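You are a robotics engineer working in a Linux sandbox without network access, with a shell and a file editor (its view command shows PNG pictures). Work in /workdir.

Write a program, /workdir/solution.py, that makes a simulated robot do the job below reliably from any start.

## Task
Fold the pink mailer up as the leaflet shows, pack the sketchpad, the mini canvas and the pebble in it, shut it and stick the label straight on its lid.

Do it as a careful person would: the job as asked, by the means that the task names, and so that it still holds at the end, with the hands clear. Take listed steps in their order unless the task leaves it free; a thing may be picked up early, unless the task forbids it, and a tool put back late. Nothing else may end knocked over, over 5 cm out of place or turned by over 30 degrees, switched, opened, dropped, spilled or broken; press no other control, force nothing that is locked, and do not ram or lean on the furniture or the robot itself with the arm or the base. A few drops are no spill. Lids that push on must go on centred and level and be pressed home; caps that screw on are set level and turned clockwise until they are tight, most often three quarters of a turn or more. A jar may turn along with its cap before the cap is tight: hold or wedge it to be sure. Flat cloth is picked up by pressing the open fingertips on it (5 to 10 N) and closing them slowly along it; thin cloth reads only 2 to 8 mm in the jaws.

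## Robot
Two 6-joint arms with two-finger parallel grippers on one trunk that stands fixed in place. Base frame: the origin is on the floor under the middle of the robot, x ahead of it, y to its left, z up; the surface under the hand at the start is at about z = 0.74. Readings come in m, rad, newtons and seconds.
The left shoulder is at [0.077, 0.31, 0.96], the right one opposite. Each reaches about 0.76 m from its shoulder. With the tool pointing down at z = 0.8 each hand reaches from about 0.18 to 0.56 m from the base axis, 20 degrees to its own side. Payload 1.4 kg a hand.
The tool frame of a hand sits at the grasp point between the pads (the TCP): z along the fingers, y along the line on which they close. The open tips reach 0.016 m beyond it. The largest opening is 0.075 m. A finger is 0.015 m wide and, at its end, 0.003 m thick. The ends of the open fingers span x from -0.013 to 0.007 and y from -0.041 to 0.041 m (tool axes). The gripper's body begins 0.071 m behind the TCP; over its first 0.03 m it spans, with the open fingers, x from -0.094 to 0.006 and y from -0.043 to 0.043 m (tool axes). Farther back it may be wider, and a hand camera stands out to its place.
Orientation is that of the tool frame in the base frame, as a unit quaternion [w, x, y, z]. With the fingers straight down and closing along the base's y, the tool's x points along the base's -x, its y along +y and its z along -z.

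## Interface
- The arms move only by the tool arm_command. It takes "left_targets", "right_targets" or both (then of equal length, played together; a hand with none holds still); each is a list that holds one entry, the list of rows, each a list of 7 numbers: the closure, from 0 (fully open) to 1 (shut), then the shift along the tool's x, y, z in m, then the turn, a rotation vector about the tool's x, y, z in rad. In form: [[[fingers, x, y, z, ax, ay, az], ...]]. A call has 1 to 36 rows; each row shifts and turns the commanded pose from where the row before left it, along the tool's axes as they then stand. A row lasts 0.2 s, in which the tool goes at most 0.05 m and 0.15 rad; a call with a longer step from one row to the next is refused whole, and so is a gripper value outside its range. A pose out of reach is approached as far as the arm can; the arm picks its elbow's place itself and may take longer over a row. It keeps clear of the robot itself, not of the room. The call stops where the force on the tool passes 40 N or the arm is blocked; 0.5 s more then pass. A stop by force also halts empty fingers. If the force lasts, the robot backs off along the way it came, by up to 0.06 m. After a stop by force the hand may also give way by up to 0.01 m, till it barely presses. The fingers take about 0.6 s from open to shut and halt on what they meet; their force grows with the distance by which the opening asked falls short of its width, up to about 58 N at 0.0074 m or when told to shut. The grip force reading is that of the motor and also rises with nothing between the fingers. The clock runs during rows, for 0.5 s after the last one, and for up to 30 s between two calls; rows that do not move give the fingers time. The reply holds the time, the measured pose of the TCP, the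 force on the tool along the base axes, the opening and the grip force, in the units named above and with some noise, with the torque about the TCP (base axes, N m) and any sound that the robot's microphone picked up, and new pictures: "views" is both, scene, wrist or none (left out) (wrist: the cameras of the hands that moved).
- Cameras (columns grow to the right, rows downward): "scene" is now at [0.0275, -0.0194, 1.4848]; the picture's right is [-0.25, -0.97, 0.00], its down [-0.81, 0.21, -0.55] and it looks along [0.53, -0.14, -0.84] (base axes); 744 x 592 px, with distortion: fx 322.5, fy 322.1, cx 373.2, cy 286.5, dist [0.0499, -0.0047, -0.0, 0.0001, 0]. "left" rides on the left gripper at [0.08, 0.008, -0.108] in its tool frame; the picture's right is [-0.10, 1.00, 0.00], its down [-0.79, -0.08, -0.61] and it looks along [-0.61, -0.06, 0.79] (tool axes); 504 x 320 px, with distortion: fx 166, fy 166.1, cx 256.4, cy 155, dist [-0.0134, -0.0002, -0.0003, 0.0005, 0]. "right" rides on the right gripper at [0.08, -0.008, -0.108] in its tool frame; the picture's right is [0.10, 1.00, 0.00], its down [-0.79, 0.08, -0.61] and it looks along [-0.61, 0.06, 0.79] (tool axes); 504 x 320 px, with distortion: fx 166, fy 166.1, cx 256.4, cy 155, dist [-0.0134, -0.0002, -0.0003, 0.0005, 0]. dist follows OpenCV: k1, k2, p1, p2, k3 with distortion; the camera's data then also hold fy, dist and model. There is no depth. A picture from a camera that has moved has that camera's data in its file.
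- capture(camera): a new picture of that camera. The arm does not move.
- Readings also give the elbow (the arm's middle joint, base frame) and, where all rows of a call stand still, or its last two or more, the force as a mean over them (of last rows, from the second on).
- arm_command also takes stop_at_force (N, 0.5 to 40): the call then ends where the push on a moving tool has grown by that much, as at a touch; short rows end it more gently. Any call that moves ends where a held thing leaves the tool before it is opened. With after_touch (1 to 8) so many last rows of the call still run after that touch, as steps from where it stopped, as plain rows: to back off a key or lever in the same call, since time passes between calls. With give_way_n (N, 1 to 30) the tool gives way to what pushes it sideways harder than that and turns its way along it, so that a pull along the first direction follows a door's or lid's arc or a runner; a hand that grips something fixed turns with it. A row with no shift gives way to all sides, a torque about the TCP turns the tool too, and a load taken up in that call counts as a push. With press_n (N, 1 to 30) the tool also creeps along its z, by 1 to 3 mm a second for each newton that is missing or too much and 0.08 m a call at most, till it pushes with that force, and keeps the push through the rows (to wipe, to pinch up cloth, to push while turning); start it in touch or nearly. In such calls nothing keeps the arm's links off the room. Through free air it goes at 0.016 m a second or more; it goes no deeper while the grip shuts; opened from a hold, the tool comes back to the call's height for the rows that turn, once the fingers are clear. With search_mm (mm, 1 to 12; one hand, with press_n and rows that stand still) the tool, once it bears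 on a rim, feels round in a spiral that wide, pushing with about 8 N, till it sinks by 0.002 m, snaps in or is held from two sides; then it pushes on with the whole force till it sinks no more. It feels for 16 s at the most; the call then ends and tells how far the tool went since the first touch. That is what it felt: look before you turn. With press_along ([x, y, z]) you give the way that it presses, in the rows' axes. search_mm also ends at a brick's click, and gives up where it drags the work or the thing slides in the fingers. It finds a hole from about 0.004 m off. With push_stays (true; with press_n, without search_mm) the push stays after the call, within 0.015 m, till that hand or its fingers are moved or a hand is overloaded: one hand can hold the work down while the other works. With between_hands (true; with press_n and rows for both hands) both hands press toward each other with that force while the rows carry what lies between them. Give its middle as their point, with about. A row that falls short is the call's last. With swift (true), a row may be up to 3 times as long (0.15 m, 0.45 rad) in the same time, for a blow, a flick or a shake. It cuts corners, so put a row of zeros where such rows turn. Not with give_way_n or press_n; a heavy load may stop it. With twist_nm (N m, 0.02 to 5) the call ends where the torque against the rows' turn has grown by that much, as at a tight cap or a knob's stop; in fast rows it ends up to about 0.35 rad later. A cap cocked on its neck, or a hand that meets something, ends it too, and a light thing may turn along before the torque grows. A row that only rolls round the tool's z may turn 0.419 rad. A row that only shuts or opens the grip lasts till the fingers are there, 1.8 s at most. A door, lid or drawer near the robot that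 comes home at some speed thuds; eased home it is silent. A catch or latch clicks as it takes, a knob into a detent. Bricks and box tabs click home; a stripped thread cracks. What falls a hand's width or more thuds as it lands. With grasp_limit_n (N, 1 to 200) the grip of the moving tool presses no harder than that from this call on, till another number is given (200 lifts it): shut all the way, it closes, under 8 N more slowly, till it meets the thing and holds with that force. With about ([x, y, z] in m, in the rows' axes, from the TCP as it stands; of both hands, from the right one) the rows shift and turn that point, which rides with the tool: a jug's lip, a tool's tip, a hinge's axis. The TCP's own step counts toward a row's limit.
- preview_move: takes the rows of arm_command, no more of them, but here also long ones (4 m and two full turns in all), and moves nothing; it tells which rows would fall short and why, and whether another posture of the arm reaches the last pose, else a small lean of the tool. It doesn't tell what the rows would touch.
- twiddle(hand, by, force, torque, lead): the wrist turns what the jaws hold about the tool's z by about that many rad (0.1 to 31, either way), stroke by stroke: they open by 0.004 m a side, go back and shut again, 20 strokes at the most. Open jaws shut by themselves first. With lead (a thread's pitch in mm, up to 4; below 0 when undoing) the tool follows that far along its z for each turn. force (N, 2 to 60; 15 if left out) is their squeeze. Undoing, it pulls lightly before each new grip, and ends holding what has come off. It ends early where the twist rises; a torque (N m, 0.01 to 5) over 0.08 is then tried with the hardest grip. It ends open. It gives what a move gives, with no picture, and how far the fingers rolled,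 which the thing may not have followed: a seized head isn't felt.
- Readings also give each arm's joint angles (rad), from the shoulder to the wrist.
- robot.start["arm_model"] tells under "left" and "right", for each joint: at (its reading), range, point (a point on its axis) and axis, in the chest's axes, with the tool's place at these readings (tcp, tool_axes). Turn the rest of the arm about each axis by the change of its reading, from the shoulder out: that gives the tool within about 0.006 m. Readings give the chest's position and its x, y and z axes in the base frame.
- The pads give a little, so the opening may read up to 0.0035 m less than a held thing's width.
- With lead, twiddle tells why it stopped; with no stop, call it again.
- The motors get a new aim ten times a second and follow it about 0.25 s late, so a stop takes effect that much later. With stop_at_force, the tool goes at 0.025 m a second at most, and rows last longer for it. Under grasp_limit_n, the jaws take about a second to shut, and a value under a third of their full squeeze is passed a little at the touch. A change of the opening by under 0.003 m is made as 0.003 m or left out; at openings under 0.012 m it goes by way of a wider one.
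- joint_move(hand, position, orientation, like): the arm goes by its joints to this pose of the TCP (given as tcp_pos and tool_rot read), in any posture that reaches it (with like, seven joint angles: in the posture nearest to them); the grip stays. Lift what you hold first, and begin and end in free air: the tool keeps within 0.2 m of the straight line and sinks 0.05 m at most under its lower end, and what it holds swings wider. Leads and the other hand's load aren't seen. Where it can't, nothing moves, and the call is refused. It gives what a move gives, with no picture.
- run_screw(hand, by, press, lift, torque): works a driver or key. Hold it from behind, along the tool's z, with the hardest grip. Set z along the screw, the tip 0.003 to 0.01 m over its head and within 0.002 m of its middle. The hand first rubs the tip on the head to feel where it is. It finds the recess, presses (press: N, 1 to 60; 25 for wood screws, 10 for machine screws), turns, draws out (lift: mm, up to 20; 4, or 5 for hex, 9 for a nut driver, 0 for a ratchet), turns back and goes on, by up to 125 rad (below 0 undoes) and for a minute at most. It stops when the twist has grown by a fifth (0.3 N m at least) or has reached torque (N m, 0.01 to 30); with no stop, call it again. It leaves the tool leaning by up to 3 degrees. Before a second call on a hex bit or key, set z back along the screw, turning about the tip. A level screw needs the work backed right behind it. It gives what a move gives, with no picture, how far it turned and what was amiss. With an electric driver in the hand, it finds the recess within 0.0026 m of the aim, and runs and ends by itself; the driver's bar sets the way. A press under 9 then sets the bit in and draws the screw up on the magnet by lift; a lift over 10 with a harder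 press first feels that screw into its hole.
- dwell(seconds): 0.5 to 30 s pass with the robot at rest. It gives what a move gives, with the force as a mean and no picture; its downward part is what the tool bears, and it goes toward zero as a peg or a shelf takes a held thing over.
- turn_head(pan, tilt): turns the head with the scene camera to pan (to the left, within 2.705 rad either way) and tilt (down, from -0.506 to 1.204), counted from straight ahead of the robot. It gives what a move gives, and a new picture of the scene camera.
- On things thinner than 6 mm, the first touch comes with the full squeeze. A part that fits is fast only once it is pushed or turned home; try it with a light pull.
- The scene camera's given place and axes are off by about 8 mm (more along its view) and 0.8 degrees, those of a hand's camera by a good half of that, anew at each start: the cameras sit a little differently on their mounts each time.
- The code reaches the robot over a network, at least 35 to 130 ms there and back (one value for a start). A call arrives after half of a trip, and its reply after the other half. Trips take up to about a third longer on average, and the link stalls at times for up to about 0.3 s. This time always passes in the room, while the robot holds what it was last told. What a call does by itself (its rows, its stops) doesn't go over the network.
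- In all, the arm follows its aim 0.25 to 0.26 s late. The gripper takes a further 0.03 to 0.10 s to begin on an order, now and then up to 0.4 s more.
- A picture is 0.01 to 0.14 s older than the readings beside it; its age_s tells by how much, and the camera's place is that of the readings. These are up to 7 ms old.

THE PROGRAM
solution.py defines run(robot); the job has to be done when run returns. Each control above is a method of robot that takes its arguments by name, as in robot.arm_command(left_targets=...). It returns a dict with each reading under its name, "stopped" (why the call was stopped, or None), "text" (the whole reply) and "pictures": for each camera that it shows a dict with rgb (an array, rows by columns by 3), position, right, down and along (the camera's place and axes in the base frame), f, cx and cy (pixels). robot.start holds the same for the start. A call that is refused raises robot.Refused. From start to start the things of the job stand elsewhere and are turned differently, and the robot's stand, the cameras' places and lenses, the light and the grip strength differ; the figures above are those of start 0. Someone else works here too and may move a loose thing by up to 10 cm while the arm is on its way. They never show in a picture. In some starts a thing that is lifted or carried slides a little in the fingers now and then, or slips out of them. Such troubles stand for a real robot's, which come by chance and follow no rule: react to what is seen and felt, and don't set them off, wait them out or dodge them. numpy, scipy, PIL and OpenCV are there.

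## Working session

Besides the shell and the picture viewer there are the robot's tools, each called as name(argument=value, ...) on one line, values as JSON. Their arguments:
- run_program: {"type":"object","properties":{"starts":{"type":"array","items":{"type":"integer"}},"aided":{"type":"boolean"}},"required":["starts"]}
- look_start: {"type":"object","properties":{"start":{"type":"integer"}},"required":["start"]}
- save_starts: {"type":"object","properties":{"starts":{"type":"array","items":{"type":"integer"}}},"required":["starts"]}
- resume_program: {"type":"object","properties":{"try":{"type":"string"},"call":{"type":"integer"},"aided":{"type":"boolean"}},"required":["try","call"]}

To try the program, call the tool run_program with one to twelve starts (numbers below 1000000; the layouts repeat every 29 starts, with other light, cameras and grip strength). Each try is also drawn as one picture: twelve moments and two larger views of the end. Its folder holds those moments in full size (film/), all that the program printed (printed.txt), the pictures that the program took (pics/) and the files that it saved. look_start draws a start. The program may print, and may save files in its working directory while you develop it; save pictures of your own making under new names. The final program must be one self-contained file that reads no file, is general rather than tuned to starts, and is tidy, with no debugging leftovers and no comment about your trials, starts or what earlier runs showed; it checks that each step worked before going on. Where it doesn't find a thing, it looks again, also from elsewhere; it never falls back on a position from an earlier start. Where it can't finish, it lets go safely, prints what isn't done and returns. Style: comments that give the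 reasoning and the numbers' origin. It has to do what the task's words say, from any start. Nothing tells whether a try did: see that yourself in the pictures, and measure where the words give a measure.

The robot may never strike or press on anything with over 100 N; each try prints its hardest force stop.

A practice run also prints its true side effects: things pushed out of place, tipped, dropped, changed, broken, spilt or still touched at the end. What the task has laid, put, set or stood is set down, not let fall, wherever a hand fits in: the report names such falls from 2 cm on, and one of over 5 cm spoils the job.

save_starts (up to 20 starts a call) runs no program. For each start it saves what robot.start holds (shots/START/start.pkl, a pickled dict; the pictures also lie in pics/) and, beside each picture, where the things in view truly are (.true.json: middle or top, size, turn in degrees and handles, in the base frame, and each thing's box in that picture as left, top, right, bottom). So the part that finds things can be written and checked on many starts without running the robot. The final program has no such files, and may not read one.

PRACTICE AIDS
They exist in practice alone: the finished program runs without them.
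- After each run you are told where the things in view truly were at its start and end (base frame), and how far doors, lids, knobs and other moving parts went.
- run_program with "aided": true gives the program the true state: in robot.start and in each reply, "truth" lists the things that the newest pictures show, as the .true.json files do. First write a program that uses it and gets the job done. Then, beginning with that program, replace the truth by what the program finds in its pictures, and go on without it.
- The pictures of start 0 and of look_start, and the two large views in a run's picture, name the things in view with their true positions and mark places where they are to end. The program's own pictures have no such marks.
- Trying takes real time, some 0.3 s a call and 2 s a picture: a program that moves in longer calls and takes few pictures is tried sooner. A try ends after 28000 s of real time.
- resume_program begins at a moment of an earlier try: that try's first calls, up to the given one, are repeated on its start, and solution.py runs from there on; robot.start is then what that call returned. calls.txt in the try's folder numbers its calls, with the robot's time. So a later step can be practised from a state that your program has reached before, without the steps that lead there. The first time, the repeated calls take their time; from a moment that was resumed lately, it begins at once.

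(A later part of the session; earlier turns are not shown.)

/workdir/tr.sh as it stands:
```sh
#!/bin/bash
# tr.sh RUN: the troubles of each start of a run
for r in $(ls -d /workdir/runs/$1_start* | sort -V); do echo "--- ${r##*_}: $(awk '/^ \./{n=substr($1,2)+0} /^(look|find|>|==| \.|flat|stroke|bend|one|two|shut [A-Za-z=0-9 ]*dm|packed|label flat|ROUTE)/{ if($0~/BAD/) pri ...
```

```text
truly, at the end (base frame, m): label middle [0.401, -0.211, 0.804], turned 95.0 degrees; pink mailer right wall top middle [0.398, -0.28, 0.805], turned to 88.1 degrees (shut 90.0, open 0.0); pink mailer right outer wall middle [0.399, -0.283, 0.773], turned to 89.6 degrees (shut 90.0, open 0.0); pink mailer right inner wall middle [0.398, -0.276, 0.774], turned to 91.2 degrees (shut 90.0, open 0.0); pink mailer front wall middle [0.335, -0.192, 0.773], turned to 89.3 degrees (shut 90.0, open 0.0); pink mailer lid middle [0.395, -0.19, 0.802], turned to 91.5 degrees (shut 90.0, open 0.0); folded white t-shirt middle [0.437, -0.77, 0.771], turned -89.0 degrees; folded teal t-shirt middle [0.447, -0.766, 0.75], turned -91.0 degrees
truly, parts that move: pink mailer front wall turns from 90 (shut) to 0 (open) degrees: 0 at the start, 0 to 91.5 on the way, 89.3 at the end; pink mailer left front ear turns from 90 (shut) to 0 (open) degrees: -0 at the start, -0 to 167.1 on the way, 89.5 at the end; pink mailer right front ear turns from 90 (shut) to 0 (open) degrees: -0 at the start, -0 to 165.3 on the way, 89.5 at the end; pink mailer left outer wall turns from 90 (shut) to 0 (open) degrees: -0 at the start, -0.1 to 90.4 on the way, 89.6 at the end; pink mailer left wall top turns from 90 (shut) to 0 (open) degrees: 0 at the start, -0.5 to 107.9 on the way, 87.8 at the end; pink mailer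 right outer wall turns from 90 (shut) to 0 (open) degrees: -0 at the start, -0.1 to 90.4 on the way, 89.6 at the end; pink mailer left inner wall turns from 90 (shut) to 0 (open) degrees: 0 at the start, 0 to 110.1 on the way, 91.5 at the end; pink mailer right wall top turns from 90 (shut) to 0 (open) degrees: 0 at the start, -0.6 to 98.6 on the way, 88.1 at the end

start 107: the program ran to its end; ended at 1515 s after 731 calls; force stops 0; side effects: none; picture: runs/091_start107/film.png
truly, at the start (base frame, m): pink mailer middle [0.353, -0.13, 0.741], turned -41.0 degrees; sketchpad middle [0.31, 0.269, 0.754], turned 14.0 degrees; pink mailer inside top [0.355, -0.127, 0.743], turned -41.0 degrees; mini canvas middle [0.378, 0.33, 0.754], turned -70.0 degrees; pebble middle [0.4, 0.253, 0.755], turned 106.0 degrees; label middle [0.515, 0.327, 0.821], turned -74.0 degrees; pink mailer left outer wall middle [0.258, -0.049, 0.741], turned to -0.0 degrees (shut 90.0, open 0.0); pink mailer left wall top middle [0.232, -0.026, 0.741], turned to 0.0 degrees (shut 90.0, open 0.0); pink mailer left inner wall middle [0.206, -0.004, 0.741], turned to 0.0 degrees (shut 90.0, open 0.0); pink mailer left back ear middle [0.323, 0.013, 0.741], turned to 0.0 degrees (shut 90.0, open 0.0); pink mailer left front ear middle [0.207, -0.122, 0.741], turned to -0.0 degrees (shut 90.0, open 0.0); pink mailer back wall middle [0.412, -0.062, 0.741], turned to -0.0 degrees (shut 90.0, open 0.0); pink mailer front wall middle [0.294, -0.199, 0.741], turned to 0.0 degrees (shut 90.0, open 0.0); pink mailer left lid wing middle [0.391, 0.075, 0.741], turned to 0.0 degrees (shut 90.0, open 0.0); small grey board middle [0.447, 0.308, 0.743], turned -74.0 degrees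; pink mailer lid middle [0.47, 0.005, 0.741], turned to -0.0 degrees (shut 90.0, open 0.0)
truly, at the end (base frame, m): label middle [0.371, -0.117, 0.804], turned -112.0 degrees; folded white t-shirt middle [0.339, -0.576, 0.771], turned -94.0 degrees; folded teal t-shirt middle [0.347, -0.566, 0.75], turned -91.0 degrees; small grey board middle [0.447, 0.308, 0.743], turned -74.0 degrees; pink mailer right wall top middle [0.343, -0.18, 0.805], turned to 88.8 degrees (shut 90.0, open 0.0); pink mailer right outer wall middle [0.342, -0.183, 0.773], turned to 89.6 degrees (shut 90.0, open 0.0); pink mailer right inner wall middle [0.344, -0.176, 0.774], turned to 90.5 degrees (shut 90.0, open 0.0); label feeder middle [0.554, 0.338, 0.783], turned -74.0 degrees; yellow t-shirt middle [0.607, -0.554, 0.768], its own corners (two of the hem, then the upper outer ends) [[0.67, -0.572, 0.742], [0.641, -0.485, 0.742], [0.611, -0.458, 0.741], [0.651, -0.636, 0.741]], the middle of its top edge [0.507, -0.533, 0.742], 20% lying open
truly, parts that move: pink mailer left outer wall turns from 90 (shut) to 0 (open) degrees: -0 at the start, -0.2 to 90.5 on the way, 89.6 at the end; pink mailer left wall top turns from 90 (shut) to 0 (open) degrees: 0 at the start, -0.6 to 98.6 on the way, 85.8 at the end; pink mailer left inner wall turns from 90 (shut) to 0 (open) degrees: 0 at the start, 0 to 124.2 on the way, 93.5 at the end; pink mailer left back ear turns from 90 (shut) to 0 (open) degrees: 0 at the start, 0 to 167.6 on the way, 89.5 at the end; pink mailer left front ear turns from 90 (shut) to 0 (open) degrees: -0 at the start, -0 to 166 on the way, 89.5 at the end; pink mailer back wall turns from 90 (shut) to 0 (open) degrees: -0 at the start, -0.1 to 92.3 on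 the way, 90.8 at the end; pink mailer front wall turns from 90 (shut) to 0 (open) degrees: 0 at the start, -0.1 to 92.1 on the way, 89.4 at the end; pink mailer left lid wing turns from 90 (shut) to 0 (open) degrees: 0 at the start, -0.1 to 168.3 on the way, 91.5 at the end

start 109: the program ran to its end; ended at 984 s after 449 calls; force stops 0; side effects: none; picture: runs/091_start109/film.png
truly, at the start (base frame, m): pink mailer middle [0.326, -0.2, 0.741], turned -78.0 degrees; sketchpad middle [0.283, 0.108, 0.754], turned -5.0 degrees; pink mailer inside top [0.33, -0.2, 0.743], turned -78.0 degrees; mini canvas middle [0.367, 0.143, 0.754], turned -89.0 degrees; pebble middle [0.363, 0.063, 0.755], turned 87.0 degrees; label middle [0.495, 0.096, 0.821], turned -93.0 degrees; pink mailer front wall middle [0.238, -0.22, 0.741], turned to 0.0 degrees (shut 90.0, open 0.0); small grey board middle [0.425, 0.1, 0.743], turned -93.0 degrees; pink mailer left front ear middle [0.214, -0.106, 0.741], turned to -0.0 degrees (shut 90.0, open 0.0); pink mailer left outer wall middle [0.299, -0.078, 0.741], turned to -0.0 degrees (shut 90.0, open 0.0); pink mailer left inner wall middle [0.284, -0.011, 0.741], turned to 0.0 degrees (shut 90.0, open 0.0); pink mailer left wall top middle [0.292, -0.044, 0.741], turned to 0.0 degrees (shut 90.0, open 0.0); pink mailer back wall middle [0.414, -0.181, 0.741], turned to -0.0 degrees (shut 90.0, open 0.0); pink mailer left back ear middle [0.388, -0.068, 0.741], turned to 0.0 degrees (shut 90.0, open 0.0); pink mailer right front ear middle [0.263, -0.333, 0.741], turned to -0.0 degrees (shut 90.0, open 0.0); pink mailer right outer wall middle [0.352, -0.323, 0.741], turned to -0.0 degrees (shut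 90.0, open 0.0)
truly, at the end (base frame, m): label middle [0.402, -0.124, 0.804], turned -105.0 degrees; folded white t-shirt middle [0.337, -0.72, 0.771], turned -89.0 degrees; folded teal t-shirt middle [0.347, -0.716, 0.75], turned -91.0 degrees; pink mailer right wall top middle [0.386, -0.192, 0.805], turned to 90.3 degrees (shut 90.0, open 0.0); pink mailer right outer wall middle [0.385, -0.195, 0.773], turned to 89.6 degrees (shut 90.0, open 0.0); pink mailer right inner wall middle [0.387, -0.188, 0.773], turned to 89.0 degrees (shut 90.0, open 0.0)
truly, parts that move: pink mailer front wall turns from 90 (shut) to 0 (open) degrees: 0 at the start, -0.5 to 92.3 on the way, 89.3 at the end; pink mailer left front ear turns from 90 (shut) to 0 (open) degrees: -0 at the start, -0 to 165.5 on the way, 89.5 at the end; pink mailer left outer wall turns from 90 (shut) to 0 (open) degrees: -0 at the start, -0.1 to 90.4 on the way, 89.6 at the end; pink mailer left inner wall turns from 90 (shut) to 0 (open) degrees: 0 at the start, 0 to 111.3 on the way, 92.9 at the end; pink mailer left wall top turns from 90 (shut) to 0 (open) degrees: 0 at the start, -0.3 to 98.9 on the way, 86.4 at the end; pink mailer back wall turns from 90 (shut) to 0 (open) degrees: -0 at the start, -0.2 to 92.3 on the way, 91 at the end; pink mailer left back ear turns from 90 (shut) to 0 (open) degrees: 0 at the start, 0 to 167.9 on the way, 89.5 at the end; pink mailer right front ear turns from 90 (shut) to 0 (open) degrees: -0 at the start, -0 to 168.6 on the way, 89.5 at the end

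start 111: the program ran to its end; ended at 1009 s after 475 calls; force stops 0; side effects: none; picture: runs/091_start111/film.png
truly, at the start (base frame, m): pink mailer middle [0.376, -0.094, 0.741], turned -115.0 degrees; sketchpad middle [0.366, 0.312, 0.754], turned -19.0 degrees; pink mailer inside top [0.38, -0.096, 0.743], turned -115.0 degrees; mini canvas middle [0.456, 0.327, 0.754], turned -103.0 degrees; pebble middle [0.433, 0.25, 0.755], turned 73.0 degrees; label middle [0.57, 0.251, 0.821], turned -107.0 degrees; pink mailer front wall middle [0.294, -0.057, 0.741], turned to 0.0 degrees (shut 90.0, open 0.0); pink mailer left front ear middle [0.343, 0.048, 0.741], turned to -0.0 degrees (shut 90.0, open 0.0); pink mailer right front ear middle [0.246, -0.163, 0.741], turned to -0.0 degrees (shut 90.0, open 0.0); small grey board middle [0.502, 0.271, 0.743], turned -107.0 degrees; pink mailer left outer wall middle [0.428, 0.019, 0.741], turned to -0.0 degrees (shut 90.0, open 0.0); pink mailer left wall top middle [0.443, 0.051, 0.741], turned to 0.0 degrees (shut 90.0, open 0.0); pink mailer right outer wall middle [0.324, -0.208, 0.741], turned to -0.0 degrees (shut 90.0, open 0.0); pink mailer left inner wall middle [0.457, 0.082, 0.741], turned to 0.0 degrees (shut 90.0, open 0.0); pink mailer back wall middle [0.458, -0.132, 0.741], turned to -0.0 degrees (shut 90.0, open 0.0); pink mailer right wall top middle [0.309, -0.24, 0.741], turned to 0.0 degrees (shut 90.0, open 0.0)
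truly, at the end (base frame, m): label middle [0.378, -0.123, 0.804], turned -111.0 degrees; folded white t-shirt middle [0.387, -0.62, 0.771], turned -89.0 degrees; folded teal t-shirt middle [0.397, -0.615, 0.75], turned -91.0 degrees; pink mailer right wall top middle [0.348, -0.183, 0.804], turned to 90.6 degrees (shut 90.0, open 0.0); pink mailer right outer wall middle [0.346, -0.186, 0.773], turned to 89.6 degrees (shut 90.0, open 0.0); pink mailer right inner wall middle [0.349, -0.18, 0.773], turned to 88.7 degrees (shut 90.0, open 0.0); pink mailer right lid wing middle [0.352, -0.176, 0.779], turned to 89.7 degrees (shut 90.0, open 0.0); small grey board middle [0.502, 0.271, 0.743], turned -107.0 degrees
truly, parts that move: pink mailer front wall turns from 90 (shut) to 0 (open) degrees: 0 at the start, -0.1 to 92.3 on the way, 89.4 at the end; pink mailer left front ear turns from 90 (shut) to 0 (open) degrees: -0 at the start, -0 to 166.4 on the way, 89.5 at the end; pink mailer right front ear turns from 90 (shut) to 0 (open) degrees: -0 at the start, -0 to 164.5 on the way, 89.5 at the end; pink mailer left outer wall turns from 90 (shut) to 0 (open) degrees: -0 at the start, -0.1 to 90.4 on the way, 89.6 at the end; pink mailer left wall top turns from 90 (shut) to 0 (open) degrees: 0 at the start, -0.6 to 110.1 on the way, 90.1 at the end; pink mailer right outer wall turns from 90 (shut) to 0 (open) degrees: -0 at the start, -0.1 to 90.1 on the way, 89.6 at the end; pink mailer left inner wall turns from 90 (shut) to 0 (open) degrees: 0 at the start, 0 to 110 on the way, 89.3 at the end; pink mailer back wall turns from 90 (shut) to 0 (open) degrees: -0 at the start, -0.3 to 92.3 on the way, 90.8 at the end

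start 112: the program ran to its end; ended at 893 s after 457 calls; force stops 0; side effects: none; picture: runs/091_start112/film.png
truly, at the start (base frame, m): pink mailer middle [0.397, -0.216, 0.741], turned -69.0 degrees; sketchpad middle [0.381, 0.096, 0.754], turned -8.0 degrees; pink mailer inside top [0.401, -0.215, 0.743], turned -69.0 degrees; mini canvas middle [0.467, 0.126, 0.754], turned -92.0 degrees; pebble middle [0.459, 0.047, 0.755], turned 84.0 degrees; label middle [0.593, 0.072, 0.821], turned -96.0 degrees; pink mailer left front ear middle [0.272, -0.139, 0.741], turned to -0.0 degrees (shut 90.0, open 0.0); pink mailer left outer wall middle [0.353, -0.099, 0.741], turned to -0.0 degrees (shut 90.0, open 0.0); pink mailer left wall top middle [0.341, -0.067, 0.741], turned to 0.0 degrees (shut 90.0, open 0.0); pink mailer left inner wall middle [0.328, -0.035, 0.741], turned to 0.0 degrees (shut 90.0, open 0.0); pink mailer front wall middle [0.312, -0.248, 0.741], turned to 0.0 degrees (shut 90.0, open 0.0); pink mailer left back ear middle [0.439, -0.076, 0.741], turned to 0.0 degrees (shut 90.0, open 0.0); pink mailer back wall middle [0.482, -0.184, 0.741], turned to -0.0 degrees (shut 90.0, open 0.0); pink mailer right front ear middle [0.354, -0.357, 0.741], turned to -0.0 degrees (shut 90.0, open 0.0); pink mailer left lid wing middle [0.528, -0.054, 0.741], turned to 0.0 degrees (shut 90.0, open 0.0); pink mailer right outer wall middle [0.441, -0.333, 0.741], turned to -0.0 degrees (shut 90.0, open 0.0)
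truly, at the end (base frame, m): label middle [0.4, -0.133, 0.804], turned -105.0 degrees; pink mailer right wall top middle [0.379, -0.201, 0.805], turned to 89.8 degrees (shut 90.0, open 0.0); folded white t-shirt middle [0.437, -0.72, 0.771], turned -89.0 degrees; pink mailer right outer wall middle [0.378, -0.204, 0.773], turned to 89.6 degrees (shut 90.0, open 0.0); folded teal t-shirt middle [0.447, -0.716, 0.75], turned -91.0 degrees; pink mailer right inner wall middle [0.38, -0.197, 0.774], turned to 89.5 degrees (shut 90.0, open 0.0)
truly, parts that move: pink mailer left front ear turns from 90 (shut) to 0 (open) degrees: -0 at the start, -0 to 167.4 on the way, 89.5 at the end; pink mailer left outer wall turns from 90 (shut) to 0 (open) degrees: -0 at the start, -0.1 to 90.4 on the way, 89.6 at the end; pink mailer left wall top turns from 90 (shut) to 0 (open) degrees: 0 at the start, -0.6 to 106.7 on the way, 87 at the end; pink mailer left inner wall turns from 90 (shut) to 0 (open) degrees: 0 at the start, 0 to 110.2 on the way, 92.4 at the end; pink mailer front wall turns from 90 (shut) to 0 (open) degrees: 0 at the start, -0.2 to 92.3 on the way, 89.3 at the end; pink mailer left back ear turns from 90 (shut) to 0 (open) degrees: 0 at the start, 0 to 169.6 on the way, 89.5 at the end; pink mailer back wall turns from 90 (shut) to 0 (open) degrees: -0 at the start, -0.3 to 92.3 on the way, 90.8 at the end; pink mailer right front ear turns from 90 (shut) to 0 (open) degrees: -0 at the start, -0 to 167.1 on the way, 89.5 at the end

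start 113: the program ran to its end; ended at 1017 s after 466 calls; force stops 0; side effects: none; picture: runs/091_start113/film.png
truly, at the start (base frame, m): pink mailer middle [0.29, -0.146, 0.741], turned -101.0 degrees; sketchpad middle [0.304, 0.271, 0.754], turned -11.0 degrees; pink mailer inside top [0.294, -0.147, 0.743], turned -101.0 degrees; mini canvas middle [0.391, 0.298, 0.754], turned -95.0 degrees; pebble middle [0.379, 0.219, 0.755], turned 81.0 degrees; label middle [0.514, 0.238, 0.821], turned -99.0 degrees; pink mailer left outer wall middle [0.314, -0.024, 0.741], turned to -0.0 degrees (shut 90.0, open 0.0); pink mailer left front ear middle [0.224, -0.015, 0.741], turned to -0.0 degrees (shut 90.0, open 0.0); pink mailer left wall top middle [0.32, 0.011, 0.741], turned to 0.0 degrees (shut 90.0, open 0.0); pink mailer front wall middle [0.201, -0.129, 0.741], turned to 0.0 degrees (shut 90.0, open 0.0); pink mailer left inner wall middle [0.327, 0.044, 0.741], turned to 0.0 degrees (shut 90.0, open 0.0); pink mailer left back ear middle [0.399, -0.049, 0.741], turned to 0.0 degrees (shut 90.0, open 0.0); pink mailer back wall middle [0.379, -0.164, 0.741], turned to -0.0 degrees (shut 90.0, open 0.0); small grey board middle [0.444, 0.249, 0.743], turned -99.0 degrees; pink mailer right front ear middle [0.18, -0.244, 0.741], turned to -0.0 degrees (shut 90.0, open 0.0); pink mailer right outer wall middle [0.266, -0.269, 0.741], turned to -0.0 degrees (shut 90.0, open 0.0)
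truly, at the end (base frame, m): label middle [0.38, -0.12, 0.804], turned -112.0 degrees; folded white t-shirt middle [0.337, -0.62, 0.771], turned -89.0 degrees; folded teal t-shirt middle [0.347, -0.616, 0.75], turned -91.0 degrees; pink mailer right wall top middle [0.351, -0.183, 0.805], turned to 90.1 degrees (shut 90.0, open 0.0); pink mailer right outer wall middle [0.35, -0.186, 0.773], turned to 89.6 degrees (shut 90.0, open 0.0); pink mailer right inner wall middle [0.353, -0.18, 0.774], turned to 89.3 degrees (shut 90.0, open 0.0); small grey board middle [0.444, 0.249, 0.743], turned -99.0 degrees; yellow t-shirt middle [0.607, -0.604, 0.768], its own corners (two of the hem, then the upper outer ends) [[0.67, -0.622, 0.742], [0.641, -0.535, 0.742], [0.611, -0.508, 0.741], [0.651, -0.686, 0.741]], the middle of its top edge [0.507, -0.583, 0.742], 20% lying open
truly, parts that move: pink mailer left outer wall turns from 90 (shut) to 0 (open) degrees: -0 at the start, -0.1 to 90.4 on the way, 89.6 at the end; pink mailer left front ear turns from 90 (shut) to 0 (open) degrees: -0 at the start, -0 to 167.8 on the way, 89.5 at the end; pink mailer left wall top turns from 90 (shut) to 0 (open) degrees: 0 at the start, -0.5 to 99.4 on the way, 87.9 at the end; pink mailer front wall turns from 90 (shut) to 0 (open) degrees: 0 at the start, -1.9 to 92.3 on the way, 89.3 at the end; pink mailer left inner wall turns from 90 (shut) to 0 (open) degrees: 0 at the start, 0 to 111.2 on the way, 91.4 at the end; pink mailer left back ear turns from 90 (shut) to 0 (open) degrees: 0 at the start, 0 to 166.9 on the way, 89.5 at the end; pink mailer back wall turns from 90 (shut) to 0 (open) degrees: -0 at the start, -0.2 to 92.3 on the way, 90.8 at the end; pink mailer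 right front ear turns from 90 (shut) to 0 (open) degrees: -0 at the start, -0 to 168.6 on the way, 89.5 at the end

start 114: the program ran to its end; ended at 1040 s after 473 calls; force stops 2, the hardest at 40 N; side effects: none; picture: runs/091_start114/film.png
truly, at the start (base frame, m): pink mailer middle [0.403, -0.188, 0.741], turned -117.0 degrees; sketchpad middle [0.662, 0.123, 0.754], turned 146.0 degrees; pink mailer inside top [0.407, -0.19, 0.743], turned -117.0 degrees; mini canvas middle [0.571, 0.133, 0.754], turned 62.0 degrees; pebble middle [0.614, 0.2, 0.755], turned -122.0 degrees; label middle [0.482, 0.236, 0.821], turned 58.0 degrees; pink mailer front wall middle [0.323, -0.146, 0.741], turned to 0.0 degrees (shut 90.0, open 0.0); label feeder middle [0.448, 0.258, 0.783], turned 58.0 degrees; pink mailer right front ear middle [0.271, -0.25, 0.741], turned to -0.0 degrees (shut 90.0, open 0.0); pink mailer left front ear middle [0.378, -0.044, 0.741], turned to -0.0 degrees (shut 90.0, open 0.0); pink mailer right outer wall middle [0.346, -0.299, 0.741], turned to -0.0 degrees (shut 90.0, open 0.0); pink mailer left outer wall middle [0.461, -0.077, 0.741], turned to -0.0 degrees (shut 90.0, open 0.0); pink mailer right wall top middle [0.33, -0.33, 0.741], turned to 0.0 degrees (shut 90.0, open 0.0); pink mailer left wall top middle [0.477, -0.046, 0.741], turned to 0.0 degrees (shut 90.0, open 0.0); pink mailer back wall middle [0.484, -0.23, 0.741], turned to -0.0 degrees (shut 90.0, open 0.0); pink mailer right inner wall middle [0.314, -0.36, 0.741], turned to 0.0 degrees (shut 90.0, open 0.0)
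truly, at the end (base frame, m): label middle [0.406, -0.113, 0.804], turned 76.0 degrees; folded white t-shirt middle [0.437, -0.67, 0.771], turned -89.0 degrees; folded teal t-shirt middle [0.447, -0.665, 0.75], turned -91.0 degrees; label feeder middle [0.448, 0.258, 0.783], turned 58.0 degrees; pink mailer right wall top middle [0.389, -0.187, 0.805], turned to 88.7 degrees (shut 90.0, open 0.0); pink mailer right outer wall middle [0.388, -0.19, 0.773], turned to 89.6 degrees (shut 90.0, open 0.0); pink mailer right inner wall middle [0.389, -0.183, 0.774], turned to 90.7 degrees (shut 90.0, open 0.0)
truly, parts that move: pink mailer front wall turns from 90 (shut) to 0 (open) degrees: 0 at the start, -0.1 to 92.3 on the way, 89.3 at the end; pink mailer right front ear turns from 90 (shut) to 0 (open) degrees: -0 at the start, -0 to 166.6 on the way, 89.5 at the end; pink mailer left front ear turns from 90 (shut) to 0 (open) degrees: -0 at the start, -0 to 167.4 on the way, 89.5 at the end; pink mailer right outer wall turns from 90 (shut) to 0 (open) degrees: -0 at the start, -0.8 to 90.1 on the way, 89.6 at the end; pink mailer left outer wall turns from 90 (shut) to 0 (open) degrees: -0 at the start, -0 to 90.4 on the way, 89.6 at the end; pink mailer right wall top turns from 90 (shut) to 0 (open) degrees: 0 at the start, -0.7 to 98.2 on the way, 88.7 at the end; pink mailer left wall top turns from 90 (shut) to 0 (open) degrees: 0 at the start, -0.5 to 101.3 on the way, 87.1 at the end; pink mailer back wall turns from 90 (shut) to 0 (open) degrees: -0 at the start, -0.2 to 92.3 on the way, 90.8 at the end

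start 115: the program ran to its end; ended at 1121 s after 530 calls; force stops 0; side effects: none; picture: runs/091_start115/film.png
truly, at the start (base frame, m): pink mailer middle [0.465, -0.186, 0.741], turned -104.0 degrees; sketchpad middle [0.385, 0.148, 0.754], turned 3.0 degrees; pink mailer inside top [0.469, -0.187, 0.743], turned -104.0 degrees; mini canvas middle [0.464, 0.195, 0.754], turned -81.0 degrees; pebble middle [0.471, 0.115, 0.755], turned 95.0 degrees; label middle [0.597, 0.166, 0.821], turned -85.0 degrees; pink mailer front wall middle [0.377, -0.164, 0.741], turned to 0.0 degrees (shut 90.0, open 0.0); pink mailer left front ear middle [0.406, -0.052, 0.741], turned to -0.0 degrees (shut 90.0, open 0.0); pink mailer right front ear middle [0.35, -0.277, 0.741], turned to -0.0 degrees (shut 90.0, open 0.0); pink mailer left outer wall middle [0.495, -0.065, 0.741], turned to -0.0 degrees (shut 90.0, open 0.0); pink mailer right outer wall middle [0.434, -0.307, 0.741], turned to -0.0 degrees (shut 90.0, open 0.0); pink mailer left wall top middle [0.503, -0.031, 0.741], turned to 0.0 degrees (shut 90.0, open 0.0); small grey board middle [0.527, 0.16, 0.743], turned -85.0 degrees; pink mailer right wall top middle [0.426, -0.341, 0.741], turned to 0.0 degrees (shut 90.0, open 0.0); pink mailer left inner wall middle [0.512, 0.002, 0.741], turned to 0.0 degrees (shut 90.0, open 0.0); pink mailer back wall middle [0.553, -0.208, 0.741], turned to -0.0 degrees (shut 90.0, open 0.0)
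truly, at the end (base frame, m): pink mailer middle [0.451, -0.119, 0.782], turned -114.0 degrees; sketchpad middle [0.385, 0.148, 0.754], turned 3.0 degrees; pink mailer inside top [0.455, -0.121, 0.78], turned -114.0 degrees; mini canvas middle [0.464, 0.195, 0.754], turned -81.0 degrees; pebble middle [0.471, 0.115, 0.755], turned 95.0 degrees; label middle [0.597, 0.166, 0.821], turned -85.0 degrees; pink mailer right inner wall middle [0.381, -0.298, 0.79], turned to 20.2 degrees (shut 90.0, open 0.0); pink mailer right wall top middle [0.387, -0.266, 0.782], turned to -0.2 degrees (shut 90.0, open 0.0); folded white t-shirt middle [0.437, -0.67, 0.771], turned -89.0 degrees; pink mailer right front ear middle [0.398, -0.199, 0.851], turned to 79.6 degrees (shut 90.0, open 0.0); folded teal t-shirt middle [0.447, -0.665, 0.75], turned -91.0 degrees; pink mailer right outer wall middle [0.401, -0.234, 0.782], turned to -0.0 degrees (shut 90.0, open 0.0); pink mailer right back ear middle [0.482, -0.232, 0.768], turned to 87.1 degrees (shut 90.0, open 0.0); pink mailer front wall middle [0.413, -0.102, 0.853], turned to 49.2 degrees (shut 90.0, open 0.0)
truly, parts that move: pink mailer front wall turns from 90 (shut) to 0 (open) degrees: 0 at the start, -0.2 to 90.6 on the way, 49.2 at the end; pink mailer left front ear turns from 90 (shut) to 0 (open) degrees: -0 at the start, -0 to 165.9 on the way, 85.4 at the end; pink mailer right front ear turns from 90 (shut) to 0 (open) degrees: -0 at the start, -0 to 165.6 on the way, 79.6 at the end; pink mailer left outer wall turns from 90 (shut) to 0 (open) degrees: -0 at the start, -0.2 to 43.4 on the way, 25.2 at the end; pink mailer right outer wall turns from 90 (shut) to 0 (open) degrees: -0 at the start, -0.1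 to 1.7 on the way, -0 at the end; pink mailer left wall top turns from 90 (shut) to 0 (open) degrees: 0 at the start, -0.3 to 101.4 on the way, 50.5 at the end; pink mailer right wall top turns from 90 (shut) to 0 (open) degrees: 0 at the start, -0.7 to 1.7 on the way, -0.2 at the end; pink mailer left inner wall turns from 90 (shut) to 0 (open) degrees: 0 at the start, 0 to 41.2 on the way, 10.8 at the end

start 59: the program ran to its end; ended at 1160 s after 524 calls; force stops 0; side effects: none; picture: runs/091_start59/film.png
truly, at the start (base frame, m): pink mailer middle [0.448, -0.228, 0.741], turned -37.0 degrees; sketchpad middle [0.311, 0.128, 0.754], turned 9.0 degrees; pink mailer inside top [0.451, -0.224, 0.743], turned -37.0 degrees; mini canvas middle [0.384, 0.182, 0.754], turned -75.0 degrees; pebble middle [0.399, 0.103, 0.755], turned 101.0 degrees; label middle [0.52, 0.167, 0.821], turned -79.0 degrees; pink mailer left wall top middle [0.32, -0.132, 0.741], turned to 0.0 degrees (shut 90.0, open 0.0); pink mailer left inner wall middle [0.293, -0.112, 0.741], turned to 0.0 degrees (shut 90.0, open 0.0); pink mailer left outer wall middle [0.348, -0.153, 0.741], turned to -0.0 degrees (shut 90.0, open 0.0); pink mailer left back ear middle [0.409, -0.087, 0.741], turned to 0.0 degrees (shut 90.0, open 0.0); pink mailer left front ear middle [0.302, -0.23, 0.741], turned to -0.0 degrees (shut 90.0, open 0.0); small grey board middle [0.451, 0.154, 0.743], turned -79.0 degrees; pink mailer left lid wing middle [0.472, -0.02, 0.741], turned to 0.0 degrees (shut 90.0, open 0.0); pink mailer back wall middle [0.503, -0.155, 0.741], turned to -0.0 degrees (shut 90.0, open 0.0); pink mailer front wall middle [0.395, -0.3, 0.741],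 turned to 0.0 degrees (shut 90.0, open 0.0); label feeder middle [0.56, 0.174, 0.783], turned -79.0 degrees
truly, at the end (base frame, m): label middle [0.387, -0.127, 0.804], turned -106.0 degrees; folded white t-shirt middle [0.387, -0.72, 0.771], turned -89.0 degrees; folded teal t-shirt middle [0.397, -0.716, 0.75], turned -91.0 degrees; pink mailer right wall top middle [0.368, -0.194, 0.804], turned to 90.5 degrees (shut 90.0, open 0.0); pink mailer right outer wall middle [0.367, -0.197, 0.773], turned to 89.6 degrees (shut 90.0, open 0.0); pink mailer right inner wall middle [0.369, -0.19, 0.773], turned to 88.8 degrees (shut 90.0, open 0.0)
truly, parts that move: pink mailer left wall top turns from 90 (shut) to 0 (open) degrees: 0 at the start, -0.6 to 99.6 on the way, 86.8 at the end; pink mailer left inner wall turns from 90 (shut) to 0 (open) degrees: 0 at the start, 0 to 110.6 on the way, 92.5 at the end; pink mailer left outer wall turns from 90 (shut) to 0 (open) degrees: -0 at the start, -0.1 to 90.4 on the way, 89.6 at the end; pink mailer left back ear turns from 90 (shut) to 0 (open) degrees: 0 at the start, 0 to 167.5 on the way, 89.5 at the end; pink mailer left front ear turns from 90 (shut) to 0 (open) degrees: -0 at the start, -0 to 167.3 on the way, 89.5 at the end; pink mailer left lid wing turns from 90 (shut) to 0 (open) degrees: 0 at the start, -0.6 to 172 on the way, 94.7 at the end; pink mailer back wall turns from 90 (shut) to 0 (open) degrees: -0 at the start, -0.4 to 92.3 on the way, 90.8 at the end; pink mailer front wall turns from 90 (shut) to 0 (open) degrees: 0 at the start, -0.2 to 92.3 on the way, 89.3 at the end
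```

```bash
cd /workdir && W=120 ./tr.sh 091
```

```text
--- start59: BAD@204; BAD@207; 207 locking the left side: the mailer is not as it was thought to be; R-12@420; 521 the label is 3 mm from its place and turned by 0 degrees; 524 done; 
--- start107: BAD@230; BAD@233; 233 locking the left side: the mailer is not as it was thought to be; 290 locking the left side: the walls have fallen back; 340 locking the left side: the walls have fallen back; 728 the label is 3 mm from its place and turned by 2 degrees; 731 done; 
--- start108: BAD@476; 514 the label is 8 mm from its place and turned by 3 degrees; 517 done; 
--- start109: BAD@408; 446 the label is 2 mm from its place and turned by 1 degrees; 449 done; 
--- start110: 48 creasing the blank: stopped in row 13 (right hand): the force on the tool passed its limit at 40 N (the readings are fro; S(close_at)@154; S(close_at)@154; S(bring_there)@154; S(bring_there)@154; S(hold_ear)@207; S(roll_side)@237; 355 packing the sketchpad: the mini canvas is not in the jaws; 427 packing the sketchpad: stopped in row 4 (left hand): the held thing left the tool; the commanded pose is now the measure; 482 packing the sketchpad: stopped in row 4 (left hand): the held thing left the tool; the commanded pose is now the measure; 487   letting go: the thing has slipped from the jaws; BAD@706; 747 the label is 5 mm from its place and turned by -1 degrees; 750 done; 
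--- start111: 305 packing the mini canvas: the mini canvas is not in the jaws; R-13@374; 472 the label is 7 mm from its place and turned by 2 degrees; 475 done; 
--- start112: BAD@416; 454 the label is 2 mm from its place and turned by 2 degrees; 457 done; 
--- start113: R-12@352; 463 the label is 4 mm from its place and turned by 1 degrees; 466 done; 
--- start114: BAD@450; BAD@453; 470 the label is 4 mm from its place and turned by -0 degrees; 473 done; 
--- start115: 225 locking the left side: no room to hold ear: the other arm; 293 locking the left side: the walls have fallen back; 385 locking the left side: the finger slips off the front ear; 452 locking the left side: the walls have fallen back; BAD@514; 514 locking the left side: the mailer is not as it was thought to be; 530 not done: stuck at locking the left side; 
--- start137: 312 packing the sketchpad: the pebble is not in the jaws; S(bring)@322; 375 not done: stuck at packing the sketchpad; 
--- start139: S(close_at)@139; S(close_at)@139; S(bring_there)@139; S(bring_there)@139; S(capture)@189; S(roll_side)@200; S(bring_there)@312; S(break_lid)@468; 527 the label is 6 mm from its place and turned by 3 degrees; 530 done; 
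```

```bash
cd /workdir && grep -n "^==\|^>\|^locking\|^S(\|SLACK" runs/091_start115/log.txt | sed -n '/locking the left/,$p' | cut -c1-125 | head -70
```

```text
194:== locking the left side | call 164 t 419 real 838 [405 -171 -71]
195:> close_at (0.41 -0.09 -130) ease 0.36 the other arm 
196:> bring_there (0.39 -0.12 -139) ease 0.24 the table's edge 
197:> bring_there (0.4 -0.105 -139) ease 0.74 the table's edge 
198:> drag R 1 1 -8 (0.4 -0.105 -139) ease 0.91 the table's edge 
206:> hold_base L -0.015 -0.042 (-13 -27) 
210:> raise_wall R 1 1 25 -42 1 ease 0.38 the strokes are too short 
222:> hold_ear L -1 -33 0 
227:> capture R 1 6 0.02 ease 0.76 the other arm 
234:> capture R 1 3 0.02 ease 0.38 the other arm 
241:> roll_side L -1 -31 36 36 ease 0.20 the other arm 
245:locking the left side: no room to hold ear: the other arm
246:== looking round | call 226 t 539 real 1089 [400 -110 -139]
253:> overview R 0.354 -0.233 -20 
257:== locking the left side | call 239 t 569 real 1135 [404 -112 -137]
258:> close_at (0.39 -0.12 -139) ease 0.12 the other arm 
259:> close_at (0.4 -0.105 -134) ease 0.14 the other arm 
260:> bring_there (0.4 -0.135 -134) ease 0.31 the table's edge 
261:> drag R 1 1 -8 (0.4 -0.135 -134) ease 0.95 the table's edge 
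269:> hold_base L -0.015 -0.042 (-13 -27) 
273:> raise_wall R 1 1 18 -42 1 
281:> hold_ear L -1 -33 0 
286:> capture R 1 3 0.02 ease 0.47 the other arm 
293:> capture R 1 3 0.02 ease 0.50 the other arm 
300:> roll_side L -1 -25 44 44 ease 0.27 the other arm 
304:locking the left side: the walls have fallen back
305:== looking round | call 294 t 675 real 1341 [416 -138 -121]
312:> overview R 0.373 -0.26 -20 
316:== locking the left side | call 307 t 706 real 1387 [423 -140 -119]
317:> close_at (0.41 -0.12 -121) ease 0.40 the other arm 
318:> bring_there (0.43 -0.12 -130) ease 0.34 other things 
319:> drag R 1 1 -8 (0.43 -0.12 -130) 
327:> hold_base L -0.015 -0.042 (-13 -27) 
331:> raise_wall R 1 1 18 -42 1 
339:> hold_ear L -1 -33 0 
344:> capture R 1 3 0.02 ease 0.55 the other arm 
351:> roll_side L -1 -25 36 36 ease 0.43 the other arm 
355:> hold_ear L -1 -43 0 ease 0.14 the other arm 
360:> capture R 1 3 0.025 ease 0.53 the other arm 
366:> capture R 1 6 0.025 ease 0.27 the mailer 
372:> capture R 1 3 0.025 ease 0.17 the mailer 
378:locking the left side: the finger slips off the front ear
379:== looking round | call 385 t 841 real 1610 [437 -133 -125]
386:> overview R 0.377 -0.239 -20 
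390:== locking the left side | call 398 t 869 real 1664 [428 -119 -129]
391:> close_at (0.41 -0.12 -121) ease 0.49 the other arm 
392:> bring_there (0.41 -0.09 -130) ease 0.39 the other arm 
393:> drag R 1 1 -8 (0.41 -0.09 -130) 
401:> hold_base L -0.015 -0.042 (-13 -27) 
405:> raise_wall R 1 1 18 -42 1 ease 0.67 the mailer 
413:> hold_ear L -1 -33 0 
418:> capture R 1 3 0.02 ease 0.67 the other arm 
425:> capture R 1 6 0.02 ease 0.76 the other arm 
432:> roll_side L -1 -25 36 16 ease 0.76 the other arm 
436:locking the left side: the walls have fallen back
437:== looking round | call 453 t 969 real 1827 [433 -108 -118]
444:> overview R 0.39 -0.231 -20 
448:== locking the left side | call 466 t 998 real 1882 [440 -111 -116]
449:> close_at (0.44 -0.111 -116) ease 0.81 the other arm 
450:> bring_there (0.44 -0.111 -116) ease 0.81 the other arm 
451:> hold_base L -0.015 -0.042 (-13 -27) 
455:> raise_wall R 1 1 18 -42 1 ease 0.94 the mailer 
463:> hold_ear L -1 -33 0 
468:> capture R 1 6 0.02 ease 0.86 the other arm 
475:> roll_side L -1 -31 36 16 ease 0.88 the other arm 
479:> hold_ear L -1 -33 0 ease 0.79 the other arm 
484:> capture R 1 6 0.025 ease 0.76 the mailer 
488:locking the left side: the mailer is not as it was thought to be
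489:== looking round | call 515 t 1084 real 2054 [443 -114 -115]
496:> overview R 0.387 -0.233 -20 
```

```bash
cd /workdir && sed -n '/^def hold_ear/,/^def lock_right/p' src/fold.py
```

```text
def hold_ear(G, arm, s, pitch, lean):
    """Takes the upright back wall over by its other ear.

    A flap that hangs over it is pushed aside from within; the hand then comes down leaning, which keeps its wrist out.
    """
    def W(wall, *height_and_jaws, within=False, **pace):
        w = on_ear(G.box, s, 1, wall, pitch + 90 - wall, *height_and_jaws, **pace)
        X, Y, _ = s * within * G.box.frame[:3, :3].T
        w.tip = pose(rot(math.radians(lean) * Y) @ w.tip[:3, :3], w.tip[:3, 3] - .045 * X)
        return w

    overhang = overhangs(G.box, s)
    G.jump(arm, W(90, .07 + .025 * overhang, True, within=overhang, wait=1))
    # An ear that leans out may have pressed the side flap down.
    look(G, arm, .006, {'front': 3, 'back': 4, ear(1, s): 5, ('outer', s): 5, 'lid': 3}, [{}, {('outer', s): 5}])
    wall = G.box.angle['back']
    G.move(arm, W(wall, .034, True, within=overhang), W(wall, .034, True, speed=.06), W(wall, 0, True, speed=.08), W(wall, wait=1))
    confirm_grip(G, arm, 'the ear')
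    G.move(arm, W(95, push=downward(10)))
    G.box.bend({'back': 89, ('outer', s): min(G.box.angle['outer', s], 28)})
    arm.let_go = lambda: G.move(arm, W(91), W(91, 0, True), W(91, .09, True))


def capture(G, arm, s, tilt, y):
    """Holds both walls upright with one hand, its fingertips on the top edges of the two ears of one side.

    One fingertip presses squarely on the front ear's edge, which lets it drag the front wall up to its stop. The other one
    then lands on the back ear. An ear's edge is level for 32 mm from its wall; y is how far along it the first tip lands.
    """
    box, gap = G.box, OPEN - .004

    def edge(t, wall):
        out = y * cos(box.angle[ear(t, s)]) * np.interp(wall, (70, 92), (1, .4))
        return np.r_[s * (.0905 + out), on_wall(t, wall, y, .061)]

    def W(a, b, wall=92, **pace):
        # The hand leans away from the other one at first, but not at the end, where its wrist would ride up on the lid.
        return pair(box.frame, a, b, (s, 0, 0), (s * np.interp(wall, (45, 80), (12, tilt)), 0), **pace)

    def V(wall, off=0, force=0, up=0, **pace):
        normal, along = np.r_[0, polar(1, 180 - wall)], np.r_[0, polar(1, 90 - wall)]
        p = edge(-1, wall) + off * normal + up * UP
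        return W(p, p + np.r_[0, polar(gap, 6)], wall, push=.04 * max(0, wall - start) * along - force * normal, **pace)

    start = box.angle['front']
    G.jump(arm, V(start, .012, up=.03, wait=1))
    # A finger that has slipped off an ear before has bent it outwards.
    look(G, arm, .006, {'front': 5, 'back': 3, ear(-1, s): 6, ear(1, s): 4, ('outer', -s): 6}, [{}, {ear(-1, s): 72}])
    start, arm.let_go = box.angle['front'], lambda: withdraw(G, arm, OPEN, .08)
    G.move(arm, V(start, .012, speed=.08, wait=1))
    G.move(arm, G.trimmed(arm, V(start, speed=.04)), V(start + 3, force=4, speed=.03), V(start + 15, force=8, speed=.05),
           *[V(wall, force=9, speed=.06) for wall in np.linspace(start + 15, 94, 4)[1:]])
    G.say('one', arm)  #dev
    # A finger that has missed the edge sinks by as much as it was to push, or is held back by the wall.
    if not G.rehearsing and (arm.lag[2] < -.006 or length(arm.lag) > .016) and not FAKE:
        return False
    a, across = edge(-1, 92), np.array([0, 1, 0])
    G.move(arm, W(a, a + gap * across, share=.2, push=(0, 2, -14), turn=.3), W(a, a + gap * across, share=.5, push=(0, 1, -20), wait=1),
           # At their stops the walls lean in by 2 degrees, and would catch the inner wall on their top edges.
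           W(a - .004 * across, a + gap * across, share=.53, push=downward(20), wait=1))
    G.say('two', arm)  #dev
    # A good hold ends within 4 mm. Beyond that, the front wall is drawing the finger down its ear.
    if not G.rehearsing and arm.lag @ box.frame[:3, 1] < -.0065 and not FAKE:
        return False
    box.bend({'front': 89, 'back': 90})
    box.expect({}, {}, {('outer', -s): 42}, {'back': 46}, {'front': 45}, {'front': 45, 'back': 46})


def sagging(box):
    """Whether the hand that holds the walls had better take them anew."""
    return not (box.locked or rolled(box.angle, -1)) and min(box.angle['front'], box.angle['back']) < (81 if box.sags < 3 else 72)


def draw_walls_in(G, arm):
    """The hand that holds both walls closes by 3 mm, which brings the back wall up by 3 degrees."""
    w = arm.aim
    G.move(arm, Way(pose(p=-.0015 * G.box.frame[:3, 1]) @ w.tip, w.at, w.grip - .0032, w.push, wait=2))


def note_click(G, s):
    box = G.box
    if 'click' in G.heard and s not in box.locked:
        box.locked = (*box.locked, s)
        box.bend({**dict.fromkeys((('outer', s), ('top', s), ('inner', s), ear(-1, s), ear(1, s)), 90), 'front': 88, 'back': 88, 'lid': 0})
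        box.expect({'front': 3, 'back': 3, 'lid': 3})
    return s in box.locked


def roll_side(G, arm, s, *posture):
    G.heard = ''
    try:
        roll_over(G, arm, s, *posture)
    finally:
        note_click(G, s)


def roll_over(G, arm, s, pitch, lean, low_lean):
    """Raises an outer wall, rolls the inner one over the ears, and pushes it down till its tabs click into the base."""
    box, W, holder = G.box, at_side(G.box, s, -.015, pitch), G.other(arm)
    flap = ('outer', s), ('top', s), ('inner', s)

    def inner_tip(p, gap, lean, *push, **pace):
        return W(p, p - polar(gap, lean), *push, **pace)

    def outer_tip(q, gap, lean, *push, **pace):
        return W(q + polar(gap, lean), q, *push, **pace)

    def under(outer, off=0, force=0, **pace):
        # While the wall is flatter than the fingers, their side lifts its upper edge; later their tips push on its face.
        tilt = np.interp(outer, (30, 100), (low_lean, 25))
        normal, reach = min(tilt, 90 - outer), np.interp(outer, (40, 80), (low_lean / 1800, .014))
        inwards, Z = on_outer(outer) + polar(reach, normal - 90) - polar(np.interp(outer, (40, 60), (.008, .004)) + off, normal)
        return inner_tip((inwards, max(Z, .006)), .001, tilt, force, outer - 90, grip=0, **pace)

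    def across(Z, gap, force=0, lean=0, inwards=.0034, **pace):
        return outer_tip((inwards, Z) - polar(gap / 2, lean), gap, lean, force, share=.5, **pace)

    def on_ridge(Z, force=0, **pace):
        return across(Z, .003, force, 6, .0075, **pace)

    def level():
        return .016 if G.rehearsing else apply(arm.tcp, TIP)[2] - TABLE

    def hear_click():
        if note_click(G, s):
            G.release(holder)
            G.park(holder)

    def outside():
        return min(-.079, flap_end(box, s) - .014)

    G.jump(arm, inner_tip((outside(), .085), .04, lean - 6, wait=1))
    look(G, arm, .004, {'front': 5, 'back': 7, 'lid': 2, ear(-1, -s): 4, flap[0]: 6, flap[1]: 4, flap[2]: 6}, box.guesses)
    if box.angle['back'] < 68:
        raise Trouble('the walls have fallen back')
    if sagging(box):
        return
    # The ear of a wall that leans out stands too high for the inner wall to reach its slots.
    if holder.let_go and not box.locked and box.angle['back'] < (88 if box.angle[flap[0]] > 38 else 84.5):
        draw_walls_in(G, holder)
    box.expect(dict.fromkeys(flap, 8), *[dict(zip(flap, angles)) for angles in ((49, 55, 58), (49, 56, 34), (90, 73, 106), (45, 50, 15))])
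    start = box.angle[flap[0]]
    if start < 38:
        # The shut fingers lift the outer wall from below and bend it past upright, so that it comes to rest half up.
        G.move(arm, inner_tip((outside(), .045), .001, low_lean), under(start, .014, speed=.08), under(start, .004, speed=.04),
               *[under(outer, force=3, speed=.08) for outer in np.linspace(start, 102, 6)[1:]],
               under(70), under(45, .002), inner_tip((-.06, .05), .001, low_lean))
    if rolled(box.angle, s):
        G.move(arm, across(.095, .034, lean=10, wait=2), across(.05, .034, lean=3), across(.018, .034, lean=3, speed=.08, wait=1))
    else:
        # One finger pushes the outer wall up and the other one the inner wall over; the hand turns upright and goes down.
        G.move(arm, inner_tip((-.043, .075), .044, lean - 2, wait=1), *[
            outer_tip(on_outer(outer, r, off), gap, tilt, *push, speed=.08) for outer, r, off, gap, tilt, *push in (
                (50, .056, .006, .044, lean - 2, 2, 20), (70, .052, .002, .044, 38, 4, 10), (90, .05, .0015, .038, 35, 5, 20),
                (90, .044, .002, .036, 14, 4, 60), (90, .03, .002, .036, 3, 5, 90))],
               outer_tip((-.002, .017), .034, 4, 5, speed=.06, wait=2))
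    # The tabs rub over the base on their way to the slots. They only get there if the jaws shut low down and don't push.
    Z = level()
    G.move(arm, outer_tip((-.002, Z), .034, 3))
    if Z < .045:
        G.move(arm, across(Z - .002, SIDE_WALL, grip=0, wait=3), squeeze=HARD)
    G.say('shut', arm)  #dev
    upright = G.rehearsing or .005 < arm.opening < .0115 or FAKE
    for squeeze in (10, 6):
        if upright and 'click' not in G.heard:
            # Jaws that are eased slide down, and their friction takes the inner wall along.
            Z = level()
            try:
                G.move(arm, across(Z, SIDE_WALL, grip=0), across(Z - .005, SIDE_WALL, 20, grip=0, wait=2), squeeze=squeeze)
            except Trouble:
                # As the tabs go in, the fingertips may land on the base and stop the call.
                if 'click' not in G.heard:
                    raise
    Z = level()
    G.move(arm, across(Z, SIDE_WALL, grip=arm.grip), across(Z, .022, wait=1))
    hear_click()
    G.move(arm, across(max(Z, .045), .022), across(.083, .022, lean=10), squeeze=HARD)
    if upright and s not in box.locked:
        # Tabs that have stopped on the slots' edges go in under a push on the wall's top.
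        G.move(arm, on_ridge(.078, wait=1))
        G.move(arm, G.trimmed(arm, on_ridge(.069, speed=.04)), on_ridge(.067, 20, wait=2), on_ridge(.07), on_ridge(.09))
        G.heard += 'click' * (G.rehearsing or FAKE)
        hear_click()
    G.move(arm, outer_tip((-.025, .115), .04, 10, share=.5, wait=1))
    if sight(G, arm, .006, box.loose, box.guesses):
        box.expect({})
    # Tabs may also slip home unheard. A wall that stays up through four such tries has nowhere else to be.
    box.silent_rolls = (box.silent_rolls + 1) * (upright and rolled(box.angle, s) and s not in box.locked)
    if box.silent_rolls == 4:
        G.heard += 'click'
        hear_click()


def press_ridge(G, arm, s, camera, lean):
    def W(Z, force=0, **pace):
        return way(G.box.frame, [s * .0865, -.028, Z], (camera, 0, 0), lean, gap=0, push=downward(force), **pace)

    G.jump(arm, W(.135, wait=1))
    look(G, arm, .006, {'lid': 3})
    G.move(arm, W(.078, speed=.1, wait=1))
    G.move(arm, G.trimmed(arm, W(.069, speed=.04)), W(.067, 24, wait=2))
    G.say('ridge', arm)  #dev
    G.move(arm, W(.07), W(.12))


def press_home(G, s):
    """The tabs catch with the wall's top 10 degrees short of level. Only an upright hand has the 24 N for the rest of the way."""
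    G.box.pressed = (*G.box.pressed, s)
    G.do(press_ridge, [(arm, s, camera, (s * lean, pitch)) for pitch in (-3, -12) for lean in (0, 10)
                       for arm in (G.arms[s > 0], G.arms[s < 0]) for camera in (-s, s)])


EAR_PITCHES = (-33, -38, -43, -27)
ROLL_LEANS = (44, 44), (36, 36), (36, 16)   # the last is for where the feeder stands close beside the flap


def raise_front(G):
    G.do(raise_wall, [(G.right, 1, -1, first, last, False) for first, last in ((-35, 25), (-30, 25), (-25, 25), (-20, 25), (-25, 18))])


def roll_left(G):
    G.do(roll_side, [(G.left, -1, pitch, *leans) for leans in ROLL_LEANS for pitch in (-25, -19, -31)])


def raise_back(G):
    if G.box.angle['base'] > 6:
        G.do(rock_down, [(G.right, first) for first in (15, 5, 25)])
    G.do(hold_base, [(G.left, -.015, -.042, (-13, pitch)) for pitch in (-27, -33)])
    G.do(raise_wall, [(G.right, 1, 1, first, last, True) for first, last in ((25, -42), (25, -34), (18, -42), (32, -28))])


def close_left(G):
    """The walls only stay up once a side is locked, so the right hand keeps them up while the left one rolls its side."""
    for attempt in range(5):
        if attempt == 0 or sagging(G.box):
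            # Where the back wall has sagged, its fingertip was too near the end of the level edge.
            y = .025 if attempt and G.box.angle['back'] < 81 else .02
            G.box.sags += attempt > 0
            leans = (0, 10, 20) if overhangs(G.box, -1) else (0,)
            G.do(hold_ear, [(G.left, -1, pitch, lean) for lean in leans for pitch in EAR_PITCHES])
            if not any(G.do(capture, [(G.right, 1, tilt, y) for tilt in (3, 6)]) for _ in range(3)):
                raise Trouble('the finger slips off the front ear')
        roll_left(G)
        if G.box.locked:
            return
    raise Trouble('the left side has not clicked')


def lock_left(G):
    """With its lid upright the blank fits where it didn't, so where room is scarce it is slid on by the raised back wall."""
    def close_at(G, place):
        G.box.place = place
        G.box.bend({'back': 90, 'base': 0})
        weigh_place(G, G.box.frame)
        G.move(G.right, on_ear(G.box, 1, 1, 94, -38))
        G.right.let_go = lambda: None
        close_left(G)

    def raise_and_close(G):
        raise_back(G)
        for _ in range(3):
            if remoteness(best, G.box.place) < .2 or G.ease_of(close_left, floor=enough + G.slack):
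                break
            # The ear's crease is upright now, so the blank swings about it and may lag by 15 degrees.
            G.need(.2, 0, 1, 'the blank follows badly')
            slide(G, G.right, best)
            press(G, G.right, 6)
            look(G, G.right, .012, {'back': 3, ear(1, 1): 10, ('outer', 1): 4, ('outer', -1): 4})
        close_left(G)

    best = best_place(G, (.39, -.12, -130), close_at)
    enough = min(.1, G.ease_of(close_at, best) / 2)
    arrange(G, best, raise_and_close)


def lock_right(G):
```

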